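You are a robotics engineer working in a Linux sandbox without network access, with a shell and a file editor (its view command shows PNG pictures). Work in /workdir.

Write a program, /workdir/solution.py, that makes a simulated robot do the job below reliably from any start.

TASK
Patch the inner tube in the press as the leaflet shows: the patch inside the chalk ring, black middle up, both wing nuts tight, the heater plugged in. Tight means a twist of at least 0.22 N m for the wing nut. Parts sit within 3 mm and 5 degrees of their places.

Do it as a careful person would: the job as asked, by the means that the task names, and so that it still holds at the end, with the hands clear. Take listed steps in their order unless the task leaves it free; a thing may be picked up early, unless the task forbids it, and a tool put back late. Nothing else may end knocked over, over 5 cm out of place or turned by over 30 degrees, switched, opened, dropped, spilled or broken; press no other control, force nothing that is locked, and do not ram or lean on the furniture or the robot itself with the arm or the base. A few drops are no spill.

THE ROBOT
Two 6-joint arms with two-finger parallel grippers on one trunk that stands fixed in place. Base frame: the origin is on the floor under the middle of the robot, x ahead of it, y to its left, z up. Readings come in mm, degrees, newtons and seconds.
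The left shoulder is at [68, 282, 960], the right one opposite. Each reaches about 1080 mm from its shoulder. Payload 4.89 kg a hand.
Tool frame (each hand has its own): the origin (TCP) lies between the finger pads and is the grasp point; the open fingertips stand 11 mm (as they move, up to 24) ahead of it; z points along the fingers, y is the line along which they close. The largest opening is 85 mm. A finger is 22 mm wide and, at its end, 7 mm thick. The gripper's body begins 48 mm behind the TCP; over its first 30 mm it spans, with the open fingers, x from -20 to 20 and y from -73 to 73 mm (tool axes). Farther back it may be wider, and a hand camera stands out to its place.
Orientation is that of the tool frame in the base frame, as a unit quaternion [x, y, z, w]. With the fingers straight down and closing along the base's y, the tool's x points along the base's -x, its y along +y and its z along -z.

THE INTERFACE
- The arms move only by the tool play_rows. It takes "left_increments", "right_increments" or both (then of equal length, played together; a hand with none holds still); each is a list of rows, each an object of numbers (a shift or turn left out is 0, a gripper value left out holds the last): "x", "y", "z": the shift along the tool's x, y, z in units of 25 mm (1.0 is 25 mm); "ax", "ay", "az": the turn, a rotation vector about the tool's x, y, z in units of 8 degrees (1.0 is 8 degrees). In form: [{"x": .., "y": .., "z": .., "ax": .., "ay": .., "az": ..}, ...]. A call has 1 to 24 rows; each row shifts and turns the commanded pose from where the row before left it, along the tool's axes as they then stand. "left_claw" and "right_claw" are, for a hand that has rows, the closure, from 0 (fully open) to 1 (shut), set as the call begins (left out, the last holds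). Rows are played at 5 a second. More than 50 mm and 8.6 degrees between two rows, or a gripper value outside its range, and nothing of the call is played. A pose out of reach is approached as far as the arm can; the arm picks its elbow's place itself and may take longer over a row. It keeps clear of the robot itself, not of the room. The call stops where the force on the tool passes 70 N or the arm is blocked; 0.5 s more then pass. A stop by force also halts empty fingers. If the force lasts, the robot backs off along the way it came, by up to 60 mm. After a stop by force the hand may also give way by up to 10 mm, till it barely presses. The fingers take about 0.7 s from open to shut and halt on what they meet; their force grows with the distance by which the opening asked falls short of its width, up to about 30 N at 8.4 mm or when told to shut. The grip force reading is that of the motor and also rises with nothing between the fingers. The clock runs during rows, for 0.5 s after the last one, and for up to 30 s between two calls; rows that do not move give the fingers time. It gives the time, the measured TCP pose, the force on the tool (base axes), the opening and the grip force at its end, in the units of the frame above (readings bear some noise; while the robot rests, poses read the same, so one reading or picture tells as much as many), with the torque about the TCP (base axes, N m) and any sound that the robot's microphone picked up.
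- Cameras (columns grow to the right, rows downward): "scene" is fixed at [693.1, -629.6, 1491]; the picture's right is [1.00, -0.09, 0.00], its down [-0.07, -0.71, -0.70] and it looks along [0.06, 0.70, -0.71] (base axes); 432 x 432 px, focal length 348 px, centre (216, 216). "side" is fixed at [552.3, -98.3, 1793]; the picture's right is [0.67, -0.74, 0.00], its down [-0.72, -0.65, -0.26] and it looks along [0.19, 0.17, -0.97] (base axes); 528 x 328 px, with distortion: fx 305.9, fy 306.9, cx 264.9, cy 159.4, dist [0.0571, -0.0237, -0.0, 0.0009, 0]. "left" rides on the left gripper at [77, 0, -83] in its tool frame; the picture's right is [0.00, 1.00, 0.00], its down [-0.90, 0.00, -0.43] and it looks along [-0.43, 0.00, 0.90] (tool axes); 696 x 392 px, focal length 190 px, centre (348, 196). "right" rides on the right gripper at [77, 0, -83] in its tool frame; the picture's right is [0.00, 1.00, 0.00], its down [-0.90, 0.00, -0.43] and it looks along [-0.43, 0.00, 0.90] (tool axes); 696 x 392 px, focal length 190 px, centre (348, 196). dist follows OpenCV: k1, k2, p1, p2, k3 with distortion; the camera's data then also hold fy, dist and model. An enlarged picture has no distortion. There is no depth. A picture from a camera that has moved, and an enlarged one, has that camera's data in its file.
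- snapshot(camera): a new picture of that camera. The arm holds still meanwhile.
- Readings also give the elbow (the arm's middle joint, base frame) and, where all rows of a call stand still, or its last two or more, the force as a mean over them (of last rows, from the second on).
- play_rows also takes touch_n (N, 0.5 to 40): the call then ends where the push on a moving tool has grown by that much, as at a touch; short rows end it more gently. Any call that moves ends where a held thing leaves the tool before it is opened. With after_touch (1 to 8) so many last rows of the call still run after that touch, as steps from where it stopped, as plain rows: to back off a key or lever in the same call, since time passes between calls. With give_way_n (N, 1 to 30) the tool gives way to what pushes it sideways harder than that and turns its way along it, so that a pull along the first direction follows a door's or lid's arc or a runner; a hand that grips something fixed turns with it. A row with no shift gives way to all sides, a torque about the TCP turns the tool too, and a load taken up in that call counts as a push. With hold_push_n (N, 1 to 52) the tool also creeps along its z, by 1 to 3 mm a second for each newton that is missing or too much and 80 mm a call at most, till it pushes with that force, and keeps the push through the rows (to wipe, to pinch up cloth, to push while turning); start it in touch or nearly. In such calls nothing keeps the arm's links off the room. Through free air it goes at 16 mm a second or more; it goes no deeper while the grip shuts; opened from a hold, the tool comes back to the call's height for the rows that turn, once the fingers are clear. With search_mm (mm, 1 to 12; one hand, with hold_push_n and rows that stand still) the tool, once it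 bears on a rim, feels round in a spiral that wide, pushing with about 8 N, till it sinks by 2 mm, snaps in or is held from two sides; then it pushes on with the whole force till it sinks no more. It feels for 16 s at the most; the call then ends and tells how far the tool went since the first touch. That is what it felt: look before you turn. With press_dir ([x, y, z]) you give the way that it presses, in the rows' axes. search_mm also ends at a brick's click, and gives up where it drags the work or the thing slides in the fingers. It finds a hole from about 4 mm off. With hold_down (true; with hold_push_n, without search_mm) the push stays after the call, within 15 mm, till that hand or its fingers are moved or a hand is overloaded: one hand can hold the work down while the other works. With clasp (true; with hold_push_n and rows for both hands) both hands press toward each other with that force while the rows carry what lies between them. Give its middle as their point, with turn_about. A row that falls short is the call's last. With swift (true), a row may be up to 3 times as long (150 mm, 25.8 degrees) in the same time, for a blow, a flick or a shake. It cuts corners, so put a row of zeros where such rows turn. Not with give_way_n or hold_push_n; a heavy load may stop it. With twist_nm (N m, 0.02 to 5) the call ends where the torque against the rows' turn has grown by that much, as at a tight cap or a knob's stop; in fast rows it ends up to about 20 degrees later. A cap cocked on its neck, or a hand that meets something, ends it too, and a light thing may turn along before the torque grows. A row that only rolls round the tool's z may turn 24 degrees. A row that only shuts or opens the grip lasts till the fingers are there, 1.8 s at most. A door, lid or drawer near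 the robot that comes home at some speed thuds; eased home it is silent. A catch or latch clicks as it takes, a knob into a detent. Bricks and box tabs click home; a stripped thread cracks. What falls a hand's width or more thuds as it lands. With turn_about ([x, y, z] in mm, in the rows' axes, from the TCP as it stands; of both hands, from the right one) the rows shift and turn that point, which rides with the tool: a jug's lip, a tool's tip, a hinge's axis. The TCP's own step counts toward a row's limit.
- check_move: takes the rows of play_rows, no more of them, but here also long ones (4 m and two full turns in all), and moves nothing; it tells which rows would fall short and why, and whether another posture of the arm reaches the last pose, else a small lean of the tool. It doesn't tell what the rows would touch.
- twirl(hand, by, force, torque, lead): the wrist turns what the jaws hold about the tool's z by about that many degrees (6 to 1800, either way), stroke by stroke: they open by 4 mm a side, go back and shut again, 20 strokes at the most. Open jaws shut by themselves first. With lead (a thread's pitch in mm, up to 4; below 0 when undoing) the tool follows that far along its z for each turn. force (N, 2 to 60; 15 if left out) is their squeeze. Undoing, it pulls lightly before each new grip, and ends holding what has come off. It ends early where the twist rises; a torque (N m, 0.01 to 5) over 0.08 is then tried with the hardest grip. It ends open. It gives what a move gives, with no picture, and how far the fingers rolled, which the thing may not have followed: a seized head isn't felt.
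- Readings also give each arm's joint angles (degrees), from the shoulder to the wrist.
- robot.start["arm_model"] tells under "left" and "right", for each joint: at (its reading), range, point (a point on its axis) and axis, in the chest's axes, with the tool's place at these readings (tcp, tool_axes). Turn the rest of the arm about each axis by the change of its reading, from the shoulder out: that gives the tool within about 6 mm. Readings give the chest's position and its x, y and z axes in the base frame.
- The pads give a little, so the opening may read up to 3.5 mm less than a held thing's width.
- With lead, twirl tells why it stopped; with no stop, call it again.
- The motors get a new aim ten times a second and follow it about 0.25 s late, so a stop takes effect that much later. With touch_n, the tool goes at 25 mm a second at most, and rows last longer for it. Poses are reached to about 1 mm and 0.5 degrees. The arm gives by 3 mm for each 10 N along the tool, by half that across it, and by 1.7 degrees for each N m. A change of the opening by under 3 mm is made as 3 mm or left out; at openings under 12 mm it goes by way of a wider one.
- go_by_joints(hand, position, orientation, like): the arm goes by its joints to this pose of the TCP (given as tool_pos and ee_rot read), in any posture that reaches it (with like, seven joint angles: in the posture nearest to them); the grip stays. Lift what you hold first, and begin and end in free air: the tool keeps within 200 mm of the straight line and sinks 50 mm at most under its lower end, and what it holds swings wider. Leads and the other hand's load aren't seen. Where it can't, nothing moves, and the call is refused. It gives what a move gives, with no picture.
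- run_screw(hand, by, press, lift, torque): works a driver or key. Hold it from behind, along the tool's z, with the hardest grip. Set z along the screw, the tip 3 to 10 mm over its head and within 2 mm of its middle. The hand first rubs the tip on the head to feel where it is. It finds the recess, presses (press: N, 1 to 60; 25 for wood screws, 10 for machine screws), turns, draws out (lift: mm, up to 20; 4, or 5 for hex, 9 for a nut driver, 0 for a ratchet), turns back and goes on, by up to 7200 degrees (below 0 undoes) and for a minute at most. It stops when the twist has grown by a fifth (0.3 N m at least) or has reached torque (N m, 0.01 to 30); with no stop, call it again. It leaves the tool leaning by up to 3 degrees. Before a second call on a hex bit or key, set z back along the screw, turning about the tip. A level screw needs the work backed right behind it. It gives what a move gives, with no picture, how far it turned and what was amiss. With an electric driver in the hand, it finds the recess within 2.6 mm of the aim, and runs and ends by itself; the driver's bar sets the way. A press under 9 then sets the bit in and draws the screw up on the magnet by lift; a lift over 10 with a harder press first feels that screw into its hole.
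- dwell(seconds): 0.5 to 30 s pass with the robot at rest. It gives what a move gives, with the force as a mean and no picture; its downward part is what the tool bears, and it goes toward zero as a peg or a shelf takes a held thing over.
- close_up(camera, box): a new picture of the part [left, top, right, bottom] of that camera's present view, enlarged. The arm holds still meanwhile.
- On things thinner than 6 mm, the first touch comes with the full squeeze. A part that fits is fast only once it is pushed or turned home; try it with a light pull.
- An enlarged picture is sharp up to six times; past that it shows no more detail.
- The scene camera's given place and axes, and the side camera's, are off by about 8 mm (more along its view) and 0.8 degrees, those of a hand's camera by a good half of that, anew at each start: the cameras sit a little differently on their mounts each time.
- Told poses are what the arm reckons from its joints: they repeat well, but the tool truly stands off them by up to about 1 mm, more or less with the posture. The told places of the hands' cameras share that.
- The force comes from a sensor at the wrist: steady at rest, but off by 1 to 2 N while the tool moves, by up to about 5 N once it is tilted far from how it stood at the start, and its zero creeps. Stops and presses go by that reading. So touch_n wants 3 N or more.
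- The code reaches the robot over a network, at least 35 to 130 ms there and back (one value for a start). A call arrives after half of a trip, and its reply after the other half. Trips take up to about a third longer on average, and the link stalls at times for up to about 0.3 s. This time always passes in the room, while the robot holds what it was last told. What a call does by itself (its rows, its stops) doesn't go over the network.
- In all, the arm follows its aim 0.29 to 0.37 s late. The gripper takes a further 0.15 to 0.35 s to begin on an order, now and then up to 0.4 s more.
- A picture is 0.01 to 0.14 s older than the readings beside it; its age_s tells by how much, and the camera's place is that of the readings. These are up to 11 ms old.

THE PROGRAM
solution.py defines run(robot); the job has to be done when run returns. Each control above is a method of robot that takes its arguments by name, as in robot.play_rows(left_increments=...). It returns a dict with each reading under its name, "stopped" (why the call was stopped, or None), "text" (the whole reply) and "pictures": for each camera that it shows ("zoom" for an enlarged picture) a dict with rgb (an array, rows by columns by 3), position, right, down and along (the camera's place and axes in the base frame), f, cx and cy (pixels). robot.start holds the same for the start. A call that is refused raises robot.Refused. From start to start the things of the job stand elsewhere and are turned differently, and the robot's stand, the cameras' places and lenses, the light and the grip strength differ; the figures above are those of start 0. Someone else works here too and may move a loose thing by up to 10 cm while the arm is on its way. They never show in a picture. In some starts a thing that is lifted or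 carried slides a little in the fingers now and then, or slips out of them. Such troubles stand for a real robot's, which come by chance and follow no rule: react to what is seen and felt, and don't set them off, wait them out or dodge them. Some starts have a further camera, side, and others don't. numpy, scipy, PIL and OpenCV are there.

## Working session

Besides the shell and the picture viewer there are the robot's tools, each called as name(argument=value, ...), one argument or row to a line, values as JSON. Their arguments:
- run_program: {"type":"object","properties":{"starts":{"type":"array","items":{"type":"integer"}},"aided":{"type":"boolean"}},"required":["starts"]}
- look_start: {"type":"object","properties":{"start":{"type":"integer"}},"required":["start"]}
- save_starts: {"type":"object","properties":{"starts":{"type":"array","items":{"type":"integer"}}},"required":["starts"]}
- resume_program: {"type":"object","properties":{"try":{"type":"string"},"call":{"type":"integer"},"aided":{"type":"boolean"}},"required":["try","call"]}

Start 0 reads:
clock: 0.0
left_tool_pos: [620.9, 319.9, 1068.7]
left_ee_rot: [-0.001, 1.0, 0.001, 0.002]
left_wrist_force: [0.0, 0.0, 0.0]
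left_wrist_torque: [0.0, 0.0, 0.0]
left_gripper_width: 85.1
left_gripper_force: 0.0
left_joint angles: [-3.5, 9.1, 0.0, 91.1, 100.4, 90.0, -3.4]
left_elbow: [127.1, 416.8, 1380.2]
right_tool_pos: [524.0, -200.1, 1041.4]
right_ee_rot: [0.0, 1.0, 0.001, 0.001]
right_wrist_force: [0.0, 0.0, 0.0]
right_wrist_torque: [0.0, 0.0, 0.0]
right_gripper_width: 85.1
right_gripper_force: 0.0
right_joint angles: [10.2, 2.2, 0.0, 102.8, 105.1, 90.0, 10.2]
right_elbow: [75.1, -410.1, 1385.2]
chest position: [-0.1, -0.0, 960.0]
chest axes: [[1.0, -0.0002, 0.0], [0.0002, 1.0, 0.0], [0.0, 0.0, 1.0]]
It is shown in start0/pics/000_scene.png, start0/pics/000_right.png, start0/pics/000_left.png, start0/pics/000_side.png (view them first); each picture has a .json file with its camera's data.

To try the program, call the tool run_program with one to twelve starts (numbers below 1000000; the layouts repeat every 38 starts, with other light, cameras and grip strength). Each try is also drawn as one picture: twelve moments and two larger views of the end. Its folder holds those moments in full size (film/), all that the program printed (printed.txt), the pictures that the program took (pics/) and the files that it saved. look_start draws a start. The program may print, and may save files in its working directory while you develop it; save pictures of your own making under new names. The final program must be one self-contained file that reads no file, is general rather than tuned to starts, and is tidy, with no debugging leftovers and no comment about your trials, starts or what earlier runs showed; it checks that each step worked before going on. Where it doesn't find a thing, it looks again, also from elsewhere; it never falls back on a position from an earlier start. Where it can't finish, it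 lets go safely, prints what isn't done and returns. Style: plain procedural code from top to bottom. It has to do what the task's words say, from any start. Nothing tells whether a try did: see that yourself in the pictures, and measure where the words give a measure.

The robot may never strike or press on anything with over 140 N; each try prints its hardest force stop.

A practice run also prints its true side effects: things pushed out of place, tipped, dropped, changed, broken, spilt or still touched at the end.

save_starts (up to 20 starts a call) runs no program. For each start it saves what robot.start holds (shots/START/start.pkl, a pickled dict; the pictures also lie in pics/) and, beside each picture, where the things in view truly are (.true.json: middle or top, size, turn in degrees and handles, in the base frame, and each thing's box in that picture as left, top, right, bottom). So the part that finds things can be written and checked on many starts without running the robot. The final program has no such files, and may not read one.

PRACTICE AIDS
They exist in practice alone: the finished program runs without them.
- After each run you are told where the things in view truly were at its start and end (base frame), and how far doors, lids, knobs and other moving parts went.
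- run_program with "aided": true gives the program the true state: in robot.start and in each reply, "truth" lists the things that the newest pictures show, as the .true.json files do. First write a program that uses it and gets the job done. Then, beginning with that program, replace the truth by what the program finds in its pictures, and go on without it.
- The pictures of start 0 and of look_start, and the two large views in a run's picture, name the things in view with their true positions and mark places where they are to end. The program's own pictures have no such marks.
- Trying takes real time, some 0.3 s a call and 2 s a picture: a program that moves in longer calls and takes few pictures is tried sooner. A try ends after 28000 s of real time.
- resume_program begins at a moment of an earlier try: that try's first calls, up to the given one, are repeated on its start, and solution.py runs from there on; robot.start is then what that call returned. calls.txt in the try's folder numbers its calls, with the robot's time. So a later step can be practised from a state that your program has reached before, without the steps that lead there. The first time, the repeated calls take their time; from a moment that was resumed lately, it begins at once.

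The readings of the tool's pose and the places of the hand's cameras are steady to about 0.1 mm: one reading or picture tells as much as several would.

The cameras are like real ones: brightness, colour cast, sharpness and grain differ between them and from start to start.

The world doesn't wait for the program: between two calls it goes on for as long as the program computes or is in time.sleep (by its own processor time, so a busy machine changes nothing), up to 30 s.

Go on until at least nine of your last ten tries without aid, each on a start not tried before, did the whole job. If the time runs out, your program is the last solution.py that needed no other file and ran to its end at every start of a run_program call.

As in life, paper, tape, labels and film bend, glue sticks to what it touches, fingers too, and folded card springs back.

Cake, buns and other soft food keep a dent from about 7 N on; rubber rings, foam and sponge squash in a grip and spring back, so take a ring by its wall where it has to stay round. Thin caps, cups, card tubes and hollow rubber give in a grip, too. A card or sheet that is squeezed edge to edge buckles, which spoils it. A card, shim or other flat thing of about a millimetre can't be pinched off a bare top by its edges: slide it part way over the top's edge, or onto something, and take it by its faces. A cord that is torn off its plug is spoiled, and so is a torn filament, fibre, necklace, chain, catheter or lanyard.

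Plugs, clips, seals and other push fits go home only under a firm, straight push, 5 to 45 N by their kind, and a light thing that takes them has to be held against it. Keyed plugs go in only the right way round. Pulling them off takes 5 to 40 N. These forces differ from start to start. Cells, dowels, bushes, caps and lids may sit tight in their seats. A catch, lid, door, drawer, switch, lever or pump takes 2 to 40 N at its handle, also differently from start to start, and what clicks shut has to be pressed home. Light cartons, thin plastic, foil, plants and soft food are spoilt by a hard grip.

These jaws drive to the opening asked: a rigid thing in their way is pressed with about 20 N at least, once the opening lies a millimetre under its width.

```bash
cd /workdir; ls -laR . | head -60; for f in start0/pics/*.json; do echo $f; cat $f; echo; done; nproc; free -g; python3 -V; pip list 2>/dev/null
```

```text
.:
total 16
drwxr-xr-x  4 agent agent 4096 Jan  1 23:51 .
drwxr-xr-x 22 root  root  4096 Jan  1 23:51 ..
drwxr-xr-x  2 agent agent 4096 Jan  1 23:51 pics
drwxr-xr-x  3 agent agent 4096 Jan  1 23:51 start0

./pics:
total 8
drwxr-xr-x 2 agent agent 4096 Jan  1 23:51 .
drwxr-xr-x 4 agent agent 4096 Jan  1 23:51 ..

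./start0:
total 12
drwxr-xr-x 3 agent agent 4096 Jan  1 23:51 .
drwxr-xr-x 4 agent agent 4096 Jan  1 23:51 ..
drwxr-xr-x 2 agent agent 4096 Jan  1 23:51 pics

./start0/pics:
total 1388
drwxr-xr-x 2 agent agent   4096 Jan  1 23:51 .
drwxr-xr-x 3 agent agent   4096 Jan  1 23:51 ..
-rw-r--r-- 1 agent agent    193 Jan  1  1970 000_left.json
-rw-r--r-- 1 agent agent 398734 Jan  1  1970 000_left.png
-rw-r--r-- 1 agent agent    193 Jan  1  1970 000_right.json
-rw-r--r-- 1 agent agent 371364 Jan  1  1970 000_right.png
-rw-r--r-- 1 agent agent    197 Jan  1  1970 000_scene.json
-rw-r--r-- 1 agent agent 320462 Jan  1  1970 000_scene.png
-rw-r--r-- 1 agent agent    271 Jan  1  1970 000_side.json
-rw-r--r-- 1 agent agent 297519 Jan  1  1970 000_side.png
start0/pics/000_left.json
{"position": [542.9, 319.5, 1150.4], "right": [-0.0021, 1.0, 0.0019], "down": [0.9007, 0.0011, 0.4344], "along": [0.4344, 0.0026, -0.9007], "f": 189.5, "cx": 348.0, "cy": 196.0, "age_s": 0.127}
start0/pics/000_right.json
{"position": [448.2, -200.0, 1124.3], "right": [-0.0011, 1.0, 0.002], "down": [0.9015, 0.0002, 0.4327], "along": [0.4327, 0.0023, -0.9015], "f": 189.5, "cx": 348.0, "cy": 196.0, "age_s": 0.128}
start0/pics/000_scene.json
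{"position": [693.1, -629.6, 1491.0], "right": [0.9957, -0.0922, 0.0], "down": [-0.0656, -0.7083, -0.7029], "along": [0.0648, 0.6999, -0.7113], "f": 348.0, "cx": 216.0, "cy": 216.0, "age_s": 0.128}
start0/pics/000_side.json
{"position": [552.3, -98.3, 1793.0], "right": [0.6676, -0.7445, 0.0], "down": [-0.7192, -0.645, -0.2582], "along": [0.1922, 0.1724, -0.9661], "f": 305.9, "cx": 264.9, "cy": 159.4, "fy": 306.9, "dist": [0.0571, -0.0237, -0.0, 0.0009, 0], "model": "radial", "age_s": 0.107}
2
               total        used        free      shared  buff/cache   available
Mem:               3           0           3           0           0           3
Swap:              0           0           0
Python 3.13.15
```

View /workdir/start0/pics/000_scene.png

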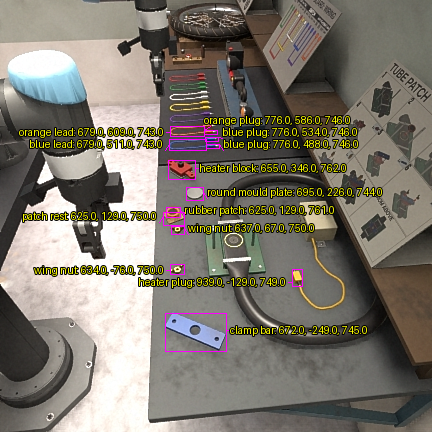

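View /workdir/start0/pics/000_right.png

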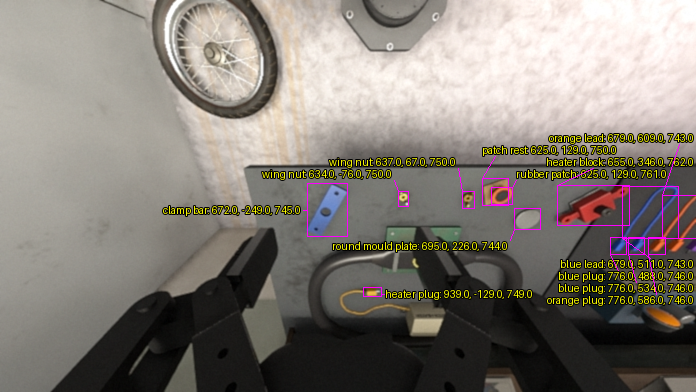

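View /workdir/start0/pics/000_left.png

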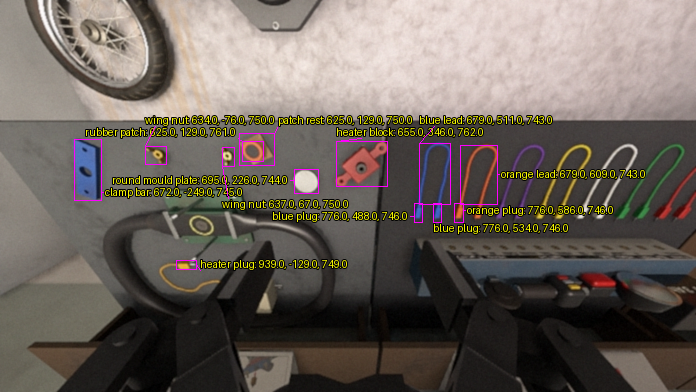

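View /workdir/start0/pics/000_side.png

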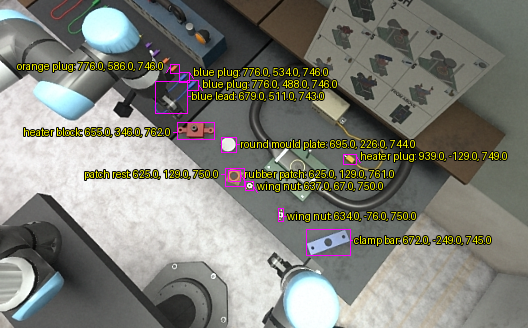

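save_starts(
  starts=[0,1,2,3,4,5,6,7,8,9,10,11,12,13,14,15,16,17,18,19],
)

```text
shots/0: start.pkl, pics/000_scene.true.json, pics/000_right.true.json, pics/000_left.true.json, pics/000_side.true.json
shots/1: start.pkl, pics/000_scene.true.json, pics/000_right.true.json, pics/000_left.true.json, pics/000_side.true.json
shots/2: start.pkl, pics/000_scene.true.json, pics/000_right.true.json, pics/000_left.true.json, pics/000_side.true.json
shots/3: start.pkl, pics/000_scene.true.json, pics/000_right.true.json, pics/000_left.true.json, pics/000_side.true.json
shots/4: start.pkl, pics/000_scene.true.json, pics/000_right.true.json, pics/000_left.true.json, pics/000_side.true.json
shots/5: start.pkl, pics/000_scene.true.json, pics/000_right.true.json, pics/000_left.true.json, pics/000_side.true.json
shots/6: start.pkl, pics/000_scene.true.json, pics/000_right.true.json, pics/000_left.true.json, pics/000_side.true.json
shots/7: start.pkl, pics/000_scene.true.json, pics/000_right.true.json, pics/000_left.true.json, pics/000_side.true.json
shots/8: start.pkl, pics/000_scene.true.json, pics/000_right.true.json, pics/000_left.true.json, pics/000_side.true.json
shots/9: start.pkl, pics/000_scene.true.json, pics/000_right.true.json, pics/000_left.true.json, pics/000_side.true.json
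shots/10: start.pkl, pics/000_scene.true.json, pics/000_right.true.json, pics/000_left.true.json, pics/000_side.true.json
shots/11: start.pkl, pics/000_scene.true.json, pics/000_right.true.json, pics/000_left.true.json, pics/000_side.true.json
shots/12: start.pkl, pics/000_scene.true.json, pics/000_right.true.json, pics/000_left.true.json, pics/000_side.true.json
shots/13: start.pkl, pics/000_scene.true.json, pics/000_right.true.json, pics/000_left.true.json, pics/000_side.true.json
shots/14: start.pkl, pics/000_scene.true.json, pics/000_right.true.json, pics/000_left.true.json, pics/000_side.true.json
shots/15: start.pkl, pics/000_scene.true.json, pics/000_right.true.json, pics/000_left.true.json, pics/000_side.true.json
shots/16: start.pkl, pics/000_scene.true.json, pics/000_right.true.json, pics/000_left.true.json, pics/000_side.true.json
shots/17: start.pkl, pics/000_scene.true.json, pics/000_right.true.json, pics/000_left.true.json, pics/000_side.true.json
shots/18: start.pkl, pics/000_scene.true.json, pics/000_right.true.json, pics/000_left.true.json, pics/000_side.true.json
shots/19: start.pkl, pics/000_scene.true.json, pics/000_right.true.json, pics/000_left.true.json, pics/000_side.true.json
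```

```bash
cd /workdir; ls -R shots | head -40; for f in shots/0/pics/*scene*.true.json; do echo $f; cat $f; done
```

```text
shots:
0
1
10
11
12
13
14
15
16
17
18
19
2
3
4
5
6
7
8
9

shots/0:
pics
start.pkl

shots/0/pics:
000_left.json
000_left.png
000_left.true.json
000_right.json
000_right.png
000_right.true.json
000_scene.json
000_scene.png
000_scene.true.json
000_side.json
000_side.png
000_side.true.json

shots/0/pics/000_scene.true.json
{"time_s": 0.0, "things": [{"name": "rubber patch", "centre": [625.0, 129.0, 761.0], "size": [40.0, 39.0, 3.0], "yaw": -68.0, "tilt": 0, "foot_top_z": [760.0, 763.0], "box": [166, 207, 180, 217]}, {"name": "round mould plate", "centre": [695.0, 226.0, 744.0], "size": [54.0, 54.0, 8.0], "yaw": -110.0, "tilt": 0, "foot_top_z": [740.0, 748.0], "box": [186, 187, 203, 200]}, {"name": "heater block", "centre": [655.0, 346.0, 762.0], "size": [54.0, 131.0, 44.0], "yaw": -139.0, "tilt": 0, "foot_top_z": [740.0, 784.0], "box": [168, 160, 195, 179]}, {"name": "clamp bar", "centre": [672.0, -249.0, 745.0], "size": [38.0, 136.0, 10.0], "yaw": 61.0, "tilt": 0, "foot_top_z": [740.0, 750.0], "box": [165, 313, 226, 351]}, {"name": "wing nut", "centre": [634.0, -76.0, 750.0], "size": [39.0, 17.0, 20.0], "yaw": -149.0, "tilt": 0, "foot_top_z": [740.0, 760.0], "box": [170, 264, 184, 274]}, {"name": "wing nut", "centre": [637.0, 67.0, 750.0], "size": [39.0, 17.0, 20.0], "yaw": 177.0, "tilt": 0, "foot_top_z": [740.0, 760.0], "box": [171, 226, 184, 234]}, {"name": "heater plug", "centre": [939.0, -129.0, 749.0], "size": [18.0, 18.0, 50.0], "yaw": 91.0, "tilt": 90, "foot_top_z": [740.0, 758.0], "box": [292, 269, 302, 286]}, {"name": "patch rest", "centre": [625.0, 129.0, 750.0], "size": [50.0, 50.0, 20.0], "yaw": -68.0, "tilt": 0, "foot_top_z": [740.0,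 760.0], "box": [163, 212, 184, 225]}, {"name": "blue lead", "centre": [679.0, 511.0, 743.0], "corners": [[752.0, 488.0, 746.0], [752.0, 534.0, 746.0], [621.0, 526.0, 742.0], [619.0, 493.0, 742.0]], "top_z": 746.0, "box": [169, 139, 206, 150]}, {"name": "blue plug", "centre": [776.0, 488.0, 746.0], "size": [12.0, 12.0, 52.0], "yaw": -90.0, "tilt": 90, "foot_top_z": [740.0, 752.0], "box": [206, 144, 219, 148]}, {"name": "blue plug", "centre": [776.0, 534.0, 746.0], "size": [12.0, 12.0, 52.0], "yaw": -90.0, "tilt": 90, "foot_top_z": [740.0, 752.0], "box": [205, 137, 218, 141]}, {"name": "orange lead", "centre": [679.0, 609.0, 743.0], "corners": [[752.0, 586.0, 746.0], [752.0, 632.0, 746.0], [629.0, 630.0, 742.0], [625.0, 591.0, 742.0]], "top_z": 746.0, "box": [170, 126, 204, 136]}, {"name": "orange plug", "centre": [776.0, 586.0, 746.0], "size": [12.0, 12.0, 52.0], "yaw": -90.0, "tilt": 90, "foot_top_z": [740.0, 752.0], "box": [204, 130, 217, 134]}]}
```

save_starts(
  starts=[20,21,22,23,24,25,26,27,28,29,30,31,32,33,34,35,36,37],
)

```text
shots/20: start.pkl, pics/000_scene.true.json, pics/000_right.true.json, pics/000_left.true.json, pics/000_side.true.json
shots/21: start.pkl, pics/000_scene.true.json, pics/000_right.true.json, pics/000_left.true.json, pics/000_side.true.json
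shots/22: start.pkl, pics/000_scene.true.json, pics/000_right.true.json, pics/000_left.true.json, pics/000_side.true.json
shots/23: start.pkl, pics/000_scene.true.json, pics/000_right.true.json, pics/000_left.true.json, pics/000_side.true.json
shots/24: start.pkl, pics/000_scene.true.json, pics/000_right.true.json, pics/000_left.true.json, pics/000_side.true.json
shots/25: start.pkl, pics/000_scene.true.json, pics/000_right.true.json, pics/000_left.true.json, pics/000_side.true.json
shots/26: start.pkl, pics/000_scene.true.json, pics/000_right.true.json, pics/000_left.true.json, pics/000_side.true.json
shots/27: start.pkl, pics/000_scene.true.json, pics/000_right.true.json, pics/000_left.true.json, pics/000_side.true.json
shots/28: start.pkl, pics/000_scene.true.json, pics/000_right.true.json, pics/000_left.true.json, pics/000_side.true.json
shots/29: start.pkl, pics/000_scene.true.json, pics/000_right.true.json, pics/000_left.true.json, pics/000_side.true.json
shots/30: start.pkl, pics/000_scene.true.json, pics/000_right.true.json, pics/000_left.true.json, pics/000_side.true.json
shots/31: start.pkl, pics/000_scene.true.json, pics/000_right.true.json, pics/000_left.true.json, pics/000_side.true.json
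shots/32: start.pkl, pics/000_scene.true.json, pics/000_right.true.json, pics/000_left.true.json, pics/000_side.true.json
shots/33: start.pkl, pics/000_scene.true.json, pics/000_right.true.json, pics/000_left.true.json, pics/000_side.true.json
shots/34: start.pkl, pics/000_scene.true.json, pics/000_right.true.json, pics/000_left.true.json, pics/000_side.true.json
shots/35: start.pkl, pics/000_scene.true.json, pics/000_right.true.json, pics/000_left.true.json, pics/000_side.true.json
shots/36: start.pkl, pics/000_scene.true.json, pics/000_right.true.json, pics/000_left.true.json, pics/000_side.true.json
shots/37: start.pkl, pics/000_scene.true.json, pics/000_right.true.json, pics/000_left.true.json, pics/000_side.true.json
```

```bash
cd /workdir; cat > montage.py <<'EOF'
import sys, numpy as np
from PIL import Image, ImageDraw
def montage(files, out, cols, scale=1.0, labels=None):
    ims=[Image.open(f).convert('RGB') if isinstance(f,str) else Image.fromarray(f) for f in files]
    w=int(max(i.width for i in ims)*scale); h=int(max(i.height for i in ims)*scale)
    rows=(len(ims)+cols-1)//cols
    M=Image.new('RGB',(w*cols,h*rows))
    for k,i in enumerate(ims):
        i=i.resize((int(i.width*scale),int(i.height*scale)),Image.LANCZOS)
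        d=ImageDraw.Draw(i); d.text((3,3),str(labels[k]) if labels else str(k),fill=(255,255,0))
        M.paste(i,((k%cols)*w,(k//cols)*h))
    M.save(out)
EOF
python3 -c "
from montage import *
montage([f'shots/{i}/pics/000_scene.png' for i in range(12)],'m1.png',4)
import pickle
d=pickle.load(open('shots/0/start.pkl','rb'))
for k,v in d.items():
    if k!='pictures': print(k,v)
print({k:list(v.keys()) for k,v in d['pictures'].items()})
"
```

```text
stopped None
text clock: 0.0
left_tool_pos: [620.9, 319.9, 1068.7]
left_ee_rot: [-0.001, 1.0, 0.001, 0.002]
left_wrist_force: [0.0, 0.0, 0.0]
left_wrist_torque: [0.0, 0.0, 0.0]
left_gripper_width: 85.1
left_gripper_force: 0.0
left_joint angles: [-3.5, 9.1, 0.0, 91.1, 100.4, 90.0, -3.4]
left_elbow: [127.1, 416.8, 1380.2]
right_tool_pos: [524.0, -200.1, 1041.4]
right_ee_rot: [0.0, 1.0, 0.001, 0.001]
right_wrist_force: [0.0, 0.0, 0.0]
right_wrist_torque: [0.0, 0.0, 0.0]
right_gripper_width: 85.1
right_gripper_force: 0.0
right_joint angles: [10.2, 2.2, 0.0, 102.8, 105.1, 90.0, 10.2]
right_elbow: [75.1, -410.1, 1385.2]
chest position: [-0.1, -0.0, 960.0]
chest axes: [[1.0, -0.0002, 0.0], [0.0002, 1.0, 0.0], [0.0, 0.0, 1.0]]
clock 0.0
left_tool_pos [620.9, 319.9, 1068.7]
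left_ee_rot [-0.001, 1.0, 0.001, 0.002]
left_wrist_force [0.0, 0.0, 0.0]
left_wrist_torque [0.0, 0.0, 0.0]
left_gripper_width 85.1
left_gripper_force 0.0
left_joint angles [-3.5, 9.1, 0.0, 91.1, 100.4, 90.0, -3.4]
left_elbow [127.1, 416.8, 1380.2]
right_tool_pos [524.0, -200.1, 1041.4]
right_ee_rot [0.0, 1.0, 0.001, 0.001]
right_wrist_force [0.0, 0.0, 0.0]
right_wrist_torque [0.0, 0.0, 0.0]
right_gripper_width 85.1
right_gripper_force 0.0
right_joint angles [10.2, 2.2, 0.0, 102.8, 105.1, 90.0, 10.2]
right_elbow [75.1, -410.1, 1385.2]
chest position [-0.1, -0.0, 960.0]
chest axes [[1.0, -0.0002, 0.0], [0.0002, 1.0, 0.0], [0.0, 0.0, 1.0]]
arm_model {'left': {'at': [-3.51, 9.05, 0.0, 91.12, 100.38, 90.04, -3.4], 'range': [[-170.0, 170.0], [-95.0, 112.0], [0.0, 0.0], [2.0, 164.0], [-66.0, 273.0], [-170.0, 170.0], [-175.0, 175.0]], 'point': [[60.0, 420.0, 0.0], [68.5, 282.3, 0.0], [68.5, 282.3, 0.0], [127.2, 417.1, 419.7], [512.3, 440.8, 350.5], [520.1, 314.0, 350.5], [620.2, 320.2, 250.9]], 'axis': [[0.0, 0.0, -1.0], [-0.0613, 0.9981, 0.0], [0.0, 0.0, 0.0], [-0.0613, 0.9981, 0.0], [0.0613, -0.9981, 0.0], [0.9981, 0.0613, 0.0036], [-0.0036, -0.001, 1.0]], 'slides': [False, False, False, False, False, False, False], 'tcp': [620.7, 320.4, 108.8], 'tool_axes': [[-1.0, -0.0019, -0.0036], [-0.0019, 1.0, 0.001], [0.0036, 0.001, -1.0]]}, 'right': {'at': [10.2, 2.24, 0.0, 102.77, 105.12, 89.95, 10.17], 'range': [[-170.0, 170.0], [-95.0, 112.0], [0.0, 0.0], [2.0, 164.0], [-66.0, 273.0], [-170.0, 170.0], [-175.0, 175.0]], 'point': [[60.0, -420.0, 0.0], [35.6, -284.2, 0.0], [35.6, -284.2, 0.0], [75.1, -410.2, 424.7], [447.7, -343.1, 323.2], [425.2, -218.1, 323.2], [523.8, -200.3, 223.4]], 'axis': [[0.0, 0.0, 1.0], [-0.1771, 0.9842, 0.0], [0.0, 0.0, 0.0], [-0.1771, 0.9842, 0.0], [0.1771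, -0.9842, 0.0], [-0.9842, -0.1771, -0.0019], [0.0017, 0.0012, -1.0]], 'slides': [False, False, False, False, False, False, False], 'tcp': [524.1, -200.1, 81.3], 'tool_axes': [[-1.0, -0.0006, -0.0017], [-0.0006, 1.0, 0.0012], [0.0017, 0.0012, -1.0]]}}
{'scene': ['position', 'right', 'down', 'along', 'f', 'cx', 'cy', 'age_s', 'rgb'], 'right': ['position', 'right', 'down', 'along', 'f', 'cx', 'cy', 'age_s', 'rgb'], 'left': ['position', 'right', 'down', 'along', 'f', 'cx', 'cy', 'age_s', 'rgb'], 'side': ['position', 'right', 'down', 'along', 'f', 'cx', 'cy', 'fy', 'dist', 'model', 'age_s', 'rgb']}
```

View /workdir/m1.png

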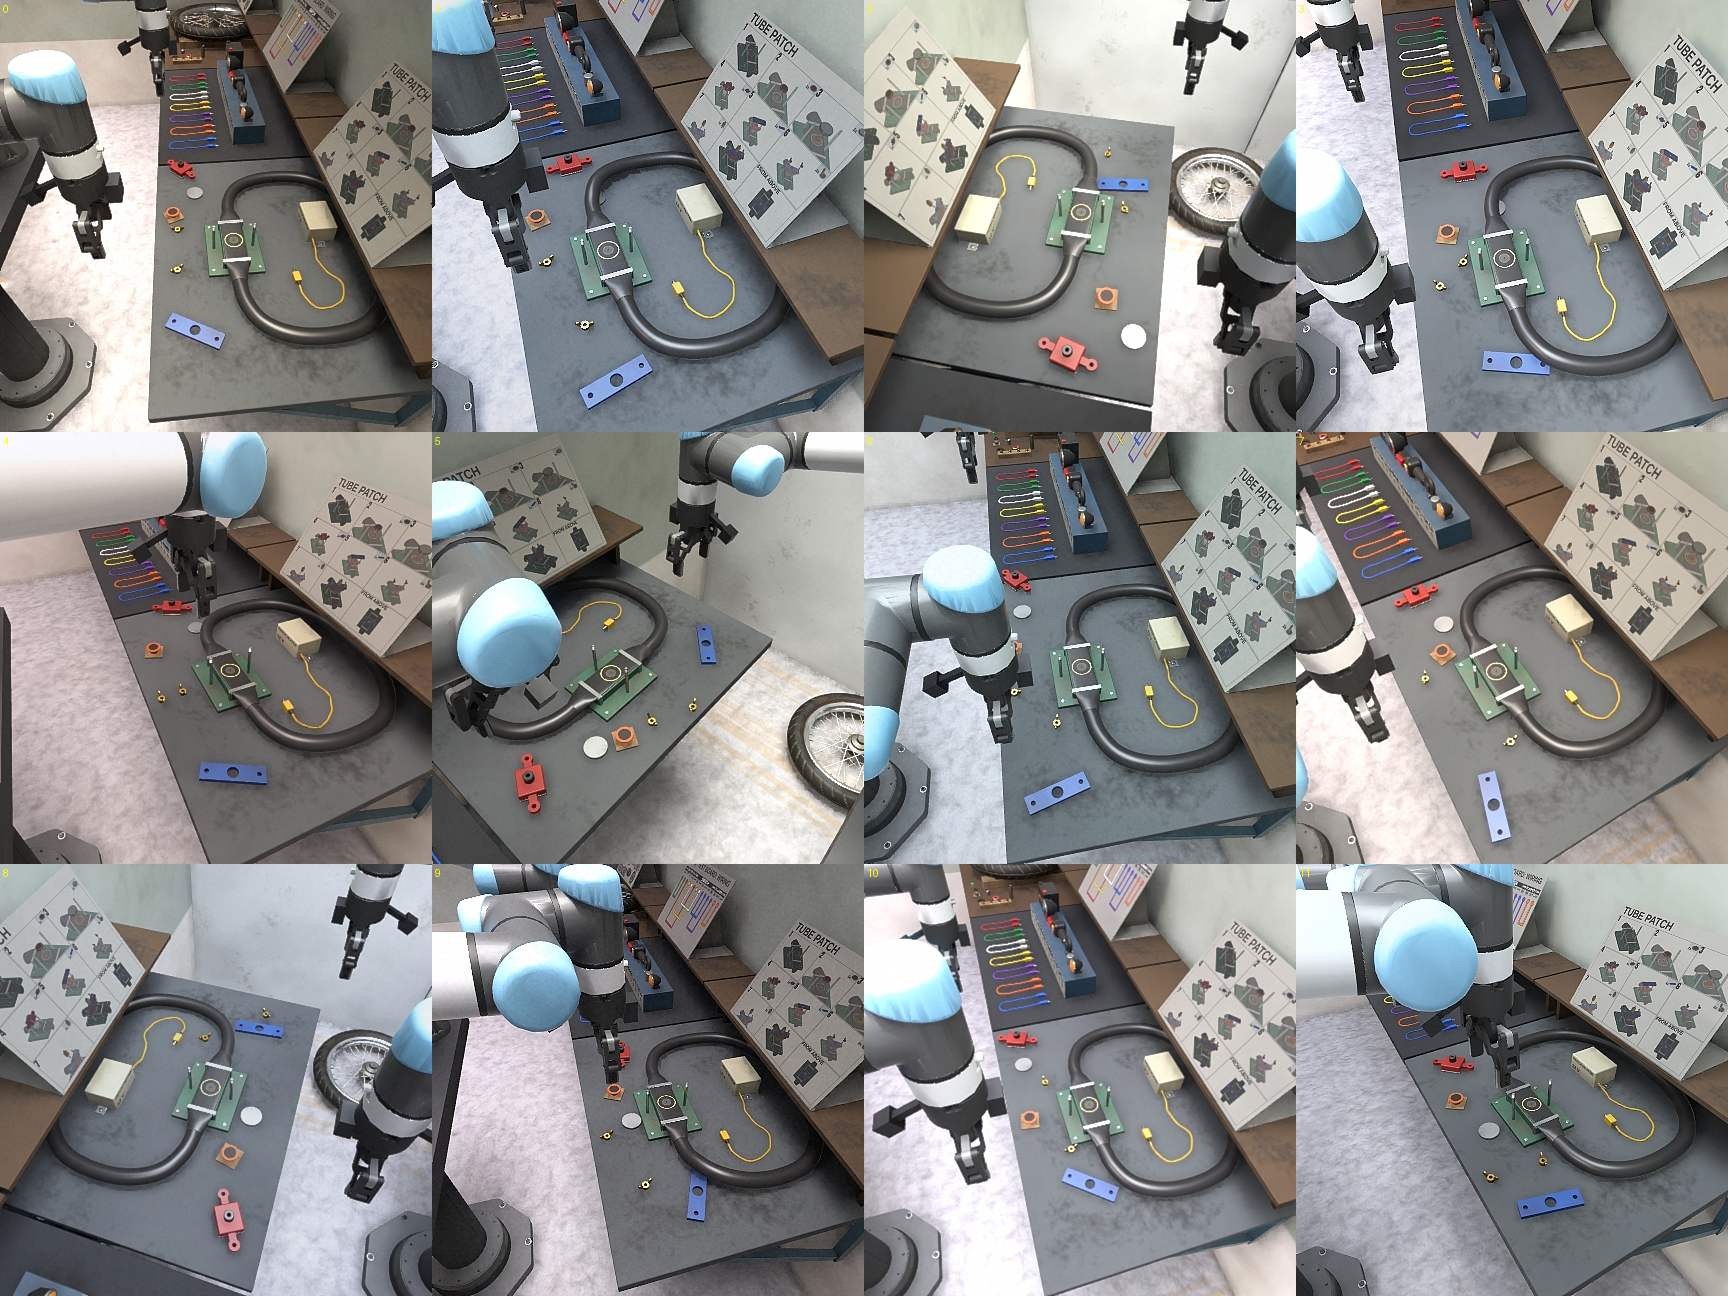

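```bash
cd /workdir; python3 -c "
from montage import *
montage([f'shots/{i}/pics/000_scene.png' for i in range(12,24)],'m2.png',4,labels=range(12,24))
montage([f'shots/{i}/pics/000_scene.png' for i in range(24,38)],'m3.png',5,0.9,labels=range(24,38))
import json,glob,pickle
for i in range(38):
    th={}
    for f in glob.glob(f'shots/{i}/pics/*.true.json'):
        for t in json.load(open(f))['things']:
            if any(c in t['name'] for c in ['lead']) or (t['name'].endswith('plug') and 'heater' not in t['name']): continue
            th[(t['name'],tuple(t['centre']))]=t
    d=pickle.load(open(f'shots/{i}/start.pkl','rb'))
    print(i, list(d['pictures']), d['left_tool_pos'], d['right_tool_pos'], d['chest position'])
    print('    ', '; '.join(f\"{k[0].split()[-1]} {[int(v) for v in k[1]]} {t.get('yaw')}\" for k,t in sorted(th.items())))
"
```

```text
0 ['scene', 'right', 'left', 'side'] [620.9, 319.9, 1068.7] [524.0, -200.1, 1041.4] [-0.1, -0.0, 960.0]
     bar [672, -249, 745] 61.0; block [655, 346, 762] -139.0; plug [939, -129, 749] 91.0; rest [625, 129, 750] -68.0; plate [695, 226, 744] -110.0; patch [625, 129, 761] -68.0; nut [634, -76, 750] -149.0; nut [637, 67, 750] 177.0
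1 ['scene', 'right', 'left', 'side'] [610.8, 334.6, 1114.4] [587.3, -256.7, 1124.5] [0.0, -0.2, 960.0]
     bar [676, -339, 745] 102.0; block [722, 274, 762] -88.0; plug [859, -194, 749] 95.0; rest [604, 108, 750] -78.0; plate [761, 135, 744] 122.0; patch [604, 108, 761] -78.0; nut [602, -29, 750] 21.0; nut [647, -210, 750] -19.0
2 ['scene', 'right', 'left', 'side'] [532.6, 174.7, 1088.5] [582.3, -405.8, 1029.9] [0.1, -0.0, 960.0]
     bar [699, -301, 745] 98.0; block [754, 178, 762] 77.0; plug [946, -260, 749] 93.0; rest [694, 38, 750] -85.0; plate [623, 113, 744] -77.0; patch [694, 38, 761] -85.0; nut [684, -218, 750] -62.0; nut [757, -407, 750] -103.0
3 ['scene', 'right', 'left', 'side'] [598.7, 219.7, 1057.3] [629.4, -355.6, 1078.3] [-0.0, 0.1, 960.0]
     bar [813, -342, 745] -108.0; block [796, 197, 762] 88.0; plug [938, -246, 749] 84.0; rest [722, 3, 750] -110.0; plate [855, 58, 744] -97.0; patch [722, 3, 761] -110.0; nut [685, -134, 750] 133.0; nut [747, -84, 750] 46.0
4 ['scene', 'right', 'left', 'side'] [568.8, 312.7, 1118.0] [556.0, -70.6, 1087.3] [0.0, 0.0, 960.1]
     bar [577, -214, 745] 62.0; block [658, 412, 762] 66.0; plug [777, -107, 749] 85.0; rest [540, 226, 750] -110.0; plate [695, 287, 744] -24.0; patch [540, 226, 761] -110.0; nut [505, 40, 750] 95.0; nut [562, 43, 750] 95.0
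5 ['scene', 'right', 'left', 'side'] [582.7, 142.6, 1101.5] [675.3, -371.7, 1022.7] [0.0, -0.3, 959.9]
     bar [643, -425, 745] 42.0; block [673, 134, 762] -120.0; plug [891, -308, 749] 93.0; leaflet [1098, -215, 1033] -89.0; rest [605, -70, 750] -121.0; tube [953, -165, 760] None; plate [637, -12, 744] -83.0; patch [605, -70, 761] -121.0; nut [543, -236, 750] 112.0; nut [589, -143, 750] 162.0
6 ['scene', 'right', 'left', 'side'] [642.3, 323.9, 1119.7] [670.1, -307.8, 1020.3] [0.1, 0.2, 959.9]
     bar [735, -357, 745] -76.0; block [700, 332, 762] -145.0; plug [995, -151, 749] 83.0; plate [707, 195, 744] 11.0; patch [668, 50, 761] -97.0; nut [663, -89, 750] -24.0; nut [756, -195, 750] 76.0
7 ['scene', 'right', 'left', 'side'] [533.4, 172.8, 1118.4] [518.7, -213.4, 1092.0] [-0.1, -0.2, 960.2]
     bar [641, -329, 745] 165.0; block [720, 286, 762] 92.0; plug [918, -200, 749] 94.0; rest [704, 69, 750] -75.0; plate [747, 160, 744] -103.0; patch [704, 69, 761] -75.0; nut [636, 21, 750] 66.0; nut [738, -227, 750] 5.0
8 ['scene', 'right', 'left', 'side'] [530.3, 179.7, 1070.0] [602.5, -257.0, 1085.5] [-0.1, 0.1, 960.1]
     bar [777, -325, 745] 96.0; block [704, 225, 762] 29.0; plug [989, -215, 749] 82.0; rest [744, 82, 750] -102.0; plate [724, -36, 744] 0.0; patch [744, 82, 761] -102.0; nut [772, -386, 750] -45.0; nut [915, -243, 750] -136.0
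9 ['scene', 'right', 'left', 'side'] [536.2, 163.6, 1041.4] [569.6, -215.3, 1086.5] [0.2, -0.0, 960.1]
     bar [737, -324, 745] 155.0; block [668, 202, 762] 168.0; plug [860, -193, 749] 90.0; rest [613, 39, 750] -117.0; plate [638, -78, 744] -4.0; patch [613, 39, 761] -117.0; nut [563, -114, 750] -161.0; nut [625, -278, 750] -158.0
10 ['scene', 'right', 'left', 'side'] [573.7, 294.1, 1066.0] [583.7, -220.5, 1127.9] [-0.1, 0.1, 959.8]
     bar [779, -171, 745] 51.0; block [696, 367, 762] 68.0; plug [967, -79, 749] 88.0; rest [675, 52, 750] -99.0; plate [696, 260, 744] 14.0; patch [675, 52, 761] -99.0; nut [745, 171, 750] -79.0; nut [761, -66, 750] -168.0
11 ['scene', 'right', 'left', 'side'] [553.1, 89.9, 1037.2] [596.5, -337.4, 1093.1] [-0.1, -0.0, 960.0]
     bar [687, -411, 745] -106.0; block [691, 125, 762] 47.0; plug [953, -287, 749] 84.0; rest [636, -28, 750] -125.0; plate [666, -165, 744] -105.0; patch [636, -28, 761] -125.0; nut [606, -295, 750] 124.0; nut [731, -313, 750] 75.0
12 ['scene', 'right', 'left', 'side'] [642.2, 225.5, 1022.5] [598.3, -339.3, 1120.2] [-0.1, -0.0, 960.1]
     bar [749, -343, 745] -172.0; block [674, 148, 762] 173.0; plug [863, -219, 749] 89.0; rest [587, 41, 750] -109.0; plate [584, -68, 744] -41.0; patch [587, 41, 761] -109.0; nut [606, -224, 750] 152.0; nut [611, -287, 750] -64.0
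13 ['scene', 'right', 'left', 'side'] [576.5, 193.9, 1072.7] [642.0, -338.0, 1070.3] [0.0, 0.3, 959.9]
     bar [763, -337, 745] -61.0; block [759, 266, 762] -137.0; plug [974, -171, 749] 83.0; rest [709, 95, 750] -86.0; plate [706, -82, 744] 157.0; patch [709, 95, 761] -86.0; nut [698, -219, 750] 22.0; nut [764, -222, 750] 144.0
14 ['scene', 'right', 'left', 'side'] [544.3, 274.7, 1091.1] [529.3, -184.6, 1069.2] [-0.0, 0.1, 959.9]
     bar [864, -338, 745] 10.0; block [819, 330, 762] 128.0; plug [958, -184, 749] 84.0; rest [679, 35, 750] -103.0; plate [901, 119, 744] -44.0; patch [679, 35, 761] -103.0; nut [715, -86, 750] -111.0; nut [745, -173, 750] 151.0
15 ['scene', 'right', 'left', 'side'] [539.5, 152.2, 1107.0] [627.5, -377.2, 1077.2] [0.1, 0.1, 960.1]
     bar [715, -394, 745] -70.0; block [696, 246, 762] -3.0; plug [909, -248, 749] 88.0; rest [677, 23, 750] -68.0; plate [686, 110, 744] -91.0; patch [677, 23, 761] -68.0; nut [624, -145, 750] 112.0; nut [641, -81, 750] 138.0
16 ['scene', 'right', 'left', 'side'] [545.8, 126.5, 1098.0] [635.6, -415.2, 1047.3] [-0.0, -0.0, 959.8]
     bar [747, -410, 745] 138.0; block [630, 168, 762] -179.0; plug [836, -266, 749] 92.0; rest [584, 5, 750] -85.0; plate [749, -279, 744] -30.0; patch [584, 5, 761] -85.0; nut [612, -357, 750] 147.0; nut [613, -118, 750] -83.0
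17 ['scene', 'right', 'left', 'side'] [537.6, 157.9, 1120.3] [521.8, -205.3, 1044.9] [-0.1, 0.2, 959.9]
     bar [977, -344, 745] 72.0; block [816, 305, 762] -81.0; plug [961, -153, 749] 83.0; rest [666, 31, 750] -100.0; plate [695, 260, 744] 18.0; patch [666, 31, 761] -100.0; nut [675, -197, 750] -76.0; nut [811, -357, 750] -45.0
18 ['scene', 'right', 'left', 'side'] [551.0, 106.1, 1127.5] [554.3, -280.3, 1033.0] [0.1, 0.0, 960.2]
     bar [952, -469, 745] -101.0; block [808, 182, 762] -93.0; plug [1005, -309, 749] 87.0; plate [911, 73, 744] 43.0; patch [785, -13, 761] -111.0; nut [745, -181, 750] -97.0; nut [748, -307, 750] 177.0
19 ['scene', 'right', 'left', 'side'] [611.6, 213.1, 1091.3] [534.2, -403.7, 1054.8] [0.2, 0.0, 959.9]
     bar [716, -457, 745] 84.0; block [720, 168, 762] 110.0; plug [899, -240, 749] 96.0; rest [696, 18, 750] -81.0; plate [630, -128, 744] 136.0; patch [696, 18, 761] -81.0; nut [660, -285, 750] -54.0; nut [703, -344, 750] -30.0
20 ['scene', 'right', 'left', 'side'] [593.5, 180.2, 1048.0] [569.7, -235.1, 1098.5] [0.1, -0.1, 960.0]
     bar [605, -115, 745] -27.0; block [660, 243, 762] -126.0; plug [858, -195, 749] 87.0; rest [587, 115, 750] -58.0; plate [684, 71, 744] 0.0; patch [587, 115, 761] -58.0; nut [574, -319, 750] 70.0; nut [853, -267, 748] 32.0
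21 ['scene', 'right', 'left', 'side'] [647.2, 389.3, 1085.1] [642.7, -201.9, 1023.8] [-0.3, -0.0, 959.9]
     bar [793, -265, 745] 85.0; block [656, 404, 762] 24.0; plug [999, -81, 749] 86.0; rest [685, 132, 750] -73.0; plate [735, 271, 744] -43.0; patch [685, 132, 761] -73.0; nut [691, -149, 750] -92.0; nut [707, -3, 750] -170.0
22 ['scene', 'right', 'left', 'side'] [581.9, 158.3, 1119.8] [664.6, -454.8, 1101.2] [-0.1, -0.1, 960.0]
     bar [589, -402, 745] -98.0; block [626, 61, 762] -178.0; plug [836, -228, 749] 80.0; rest [529, -54, 750] -111.0; plate [658, 186, 744] -154.0; patch [529, -54, 761] -111.0; nut [562, -156, 750] 92.0; nut [568, -203, 750] 9.0
23 ['scene', 'right', 'left', 'side'] [599.1, 308.4, 1121.2] [512.2, -227.6, 1122.2] [-0.1, 0.0, 959.8]
     bar [784, -217, 745] 164.0; block [701, 261, 762] 169.0; plug [945, -96, 749] 81.0; rest [663, 135, 750] -94.0; plate [629, 0, 744] -140.0; patch [663, 135, 761] -94.0; nut [621, -141, 750] 29.0; nut [651, -75, 750] -19.0
24 ['scene', 'right', 'left', 'side'] [568.3, 309.4, 1053.5] [637.8, -148.6, 1021.4] [0.0, -0.1, 959.8]
     bar [633, -233, 745] -60.0; block [678, 373, 762] 164.0; plug [862, -116, 749] 97.0; rest [602, 184, 750] -115.0; plate [691, -131, 744] 161.0; patch [602, 184, 761] -115.0; nut [539, -18, 750] -111.0; nut [571, 89, 750] -113.0
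25 ['scene', 'right', 'left', 'side'] [488.0, 368.1, 1076.6] [535.6, -166.3, 1046.0] [0.0, -0.1, 960.0]
     bar [606, -113, 745] -7.0; block [667, 432, 762] -91.0; plug [862, -117, 749] 93.0; rest [565, 199, 750] -87.0; plate [693, 258, 744] 62.0; patch [565, 199, 761] -87.0; nut [612, -273, 750] -16.0; nut [625, 41, 750] -90.0
26 ['scene', 'right', 'left', 'side'] [548.9, 112.6, 1046.4] [612.6, -339.0, 1032.2] [-0.2, 0.0, 960.1]
     bar [727, -338, 745] -91.0; block [775, 228, 762] 47.0; plug [915, -247, 749] 83.0; rest [700, 17, 750] -61.0; plate [664, -264, 744] -61.0; patch [700, 17, 761] -61.0; nut [641, -63, 750] -136.0; nut [667, -398, 750] 121.0
27 ['scene', 'right', 'left', 'side'] [524.3, 197.3, 1084.2] [565.7, -295.6, 1120.9] [0.1, -0.1, 959.9]
     bar [685, -374, 745] -89.0; block [624, 322, 762] 37.0; plug [885, -194, 749] 91.0; rest [655, 101, 750] -65.0; plate [613, -55, 744] -23.0; patch [655, 101, 761] -65.0; nut [612, -201, 750] -34.0; nut [669, -274, 750] 71.0
28 ['scene', 'right', 'left', 'side'] [685.9, 320.7, 1052.9] [528.7, -185.9, 1041.1] [0.1, -0.0, 960.1]
     bar [703, -272, 745] 19.0; block [567, 292, 762] -45.0; plug [833, -61, 749] 84.0; rest [538, 110, 750] -87.0; plate [587, -30, 744] -20.0; patch [538, 110, 761] -87.0; nut [618, -151, 750] 5.0; nut [639, -101, 750] -95.0
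29 ['scene', 'right', 'left', 'side'] [625.9, 246.1, 1121.7] [568.8, -235.8, 1102.8] [0.1, 0.1, 959.8]
     bar [896, -359, 745] -176.0; block [806, 289, 762] -10.0; plug [980, -188, 749] 82.0; rest [726, 66, 750] -95.0; plate [791, 162, 744] -158.0; patch [726, 66, 761] -95.0; nut [689, -408, 750] -135.0; nut [722, -52, 750] 125.0
30 ['scene', 'right', 'left', 'side'] [668.6, 210.2, 1034.8] [553.8, -296.8, 1115.4] [0.1, -0.0, 959.8]
     bar [802, -321, 745] 114.0; block [733, 194, 762] 92.0; plug [997, -200, 749] 83.0; rest [741, 56, 750] -62.0; plate [701, 93, 744] 140.0; patch [741, 56, 761] -62.0; nut [669, 111, 750] -95.0; nut [713, -161, 750] 164.0
31 ['scene', 'right', 'left', 'side'] [622.6, 243.7, 1112.8] [557.8, -269.5, 1047.7] [-0.1, -0.0, 959.9]
     bar [618, -201, 745] -67.0; block [651, 274, 762] 161.0; plug [903, -144, 749] 89.0; rest [584, 62, 750] -105.0; plate [600, -39, 744] 87.0; patch [584, 62, 761] -105.0; nut [647, -309, 750] -99.0; nut [651, -107, 750] 112.0
32 ['scene', 'right', 'left', 'side'] [533.1, 173.2, 1062.4] [707.5, -354.1, 1027.0] [-0.0, -0.0, 960.0]
     bar [680, -386, 745] -88.0; block [728, 244, 762] -104.0; plug [909, -139, 749] 88.0; rest [643, 69, 750] -97.0; plate [643, -26, 744] 29.0; patch [643, 69, 761] -97.0; nut [665, -117, 750] 49.0; nut [698, -225, 750] -85.0
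33 ['scene', 'right', 'left', 'side'] [670.5, 320.8, 1086.5] [570.3, -251.1, 1079.5] [-0.1, -0.1, 960.0]
     bar [740, -321, 745] 160.0; block [840, 343, 762] -1.0; plug [940, -154, 749] 87.0; rest [680, 95, 750] -110.0; plate [666, 286, 744] -178.0; patch [680, 95, 761] -110.0; nut [685, -89, 750] -141.0; nut [728, -192, 750] 84.0
34 ['scene', 'right', 'left', 'side'] [527.6, 187.4, 1049.0] [649.7, -337.5, 1106.1] [0.0, -0.1, 959.9]
     bar [573, -353, 745] -5.0; block [650, 275, 762] -86.0; plug [869, -143, 749] 95.0; rest [659, 66, 750] -71.0; plate [706, 180, 744] 145.0; patch [659, 66, 761] -71.0; nut [599, -215, 750] -92.0; nut [670, -213, 750] 157.0
35 ['scene', 'right', 'left', 'side'] [509.6, 231.5, 1076.2] [618.1, -289.8, 1063.9] [-0.1, 0.0, 960.0]
     bar [753, -346, 745] 2.0; block [608, 237, 762] -93.0; plug [866, -230, 749] 87.0; rest [607, 60, 750] -58.0; plate [706, 140, 744] -99.0; patch [607, 60, 761] -58.0; nut [571, -25, 750] 80.0; nut [670, -357, 750] -155.0
36 ['scene', 'right', 'left', 'side'] [602.0, 348.8, 1112.6] [539.7, -151.8, 1096.8] [-0.0, -0.1, 960.0]
     bar [842, -358, 745] -90.0; block [682, 385, 762] 173.0; plug [946, -140, 749] 95.0; rest [706, 171, 750] -88.0; plate [794, 164, 744] -20.0; patch [706, 171, 761] -88.0; nut [686, -3, 750] -175.0; nut [761, -159, 750] -71.0
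37 ['scene', 'right', 'left', 'side'] [546.5, 125.3, 1104.1] [684.0, -290.9, 1055.2] [-0.0, -0.1, 960.0]
     bar [770, -410, 745] 26.0; block [700, 202, 762] 9.0; plug [954, -279, 749] 87.0; rest [764, 75, 750] -77.0; plate [685, -91, 744] -76.0; patch [764, 75, 761] -77.0; nut [668, -256, 750] -104.0; nut [702, -198, 750] 40.0
```

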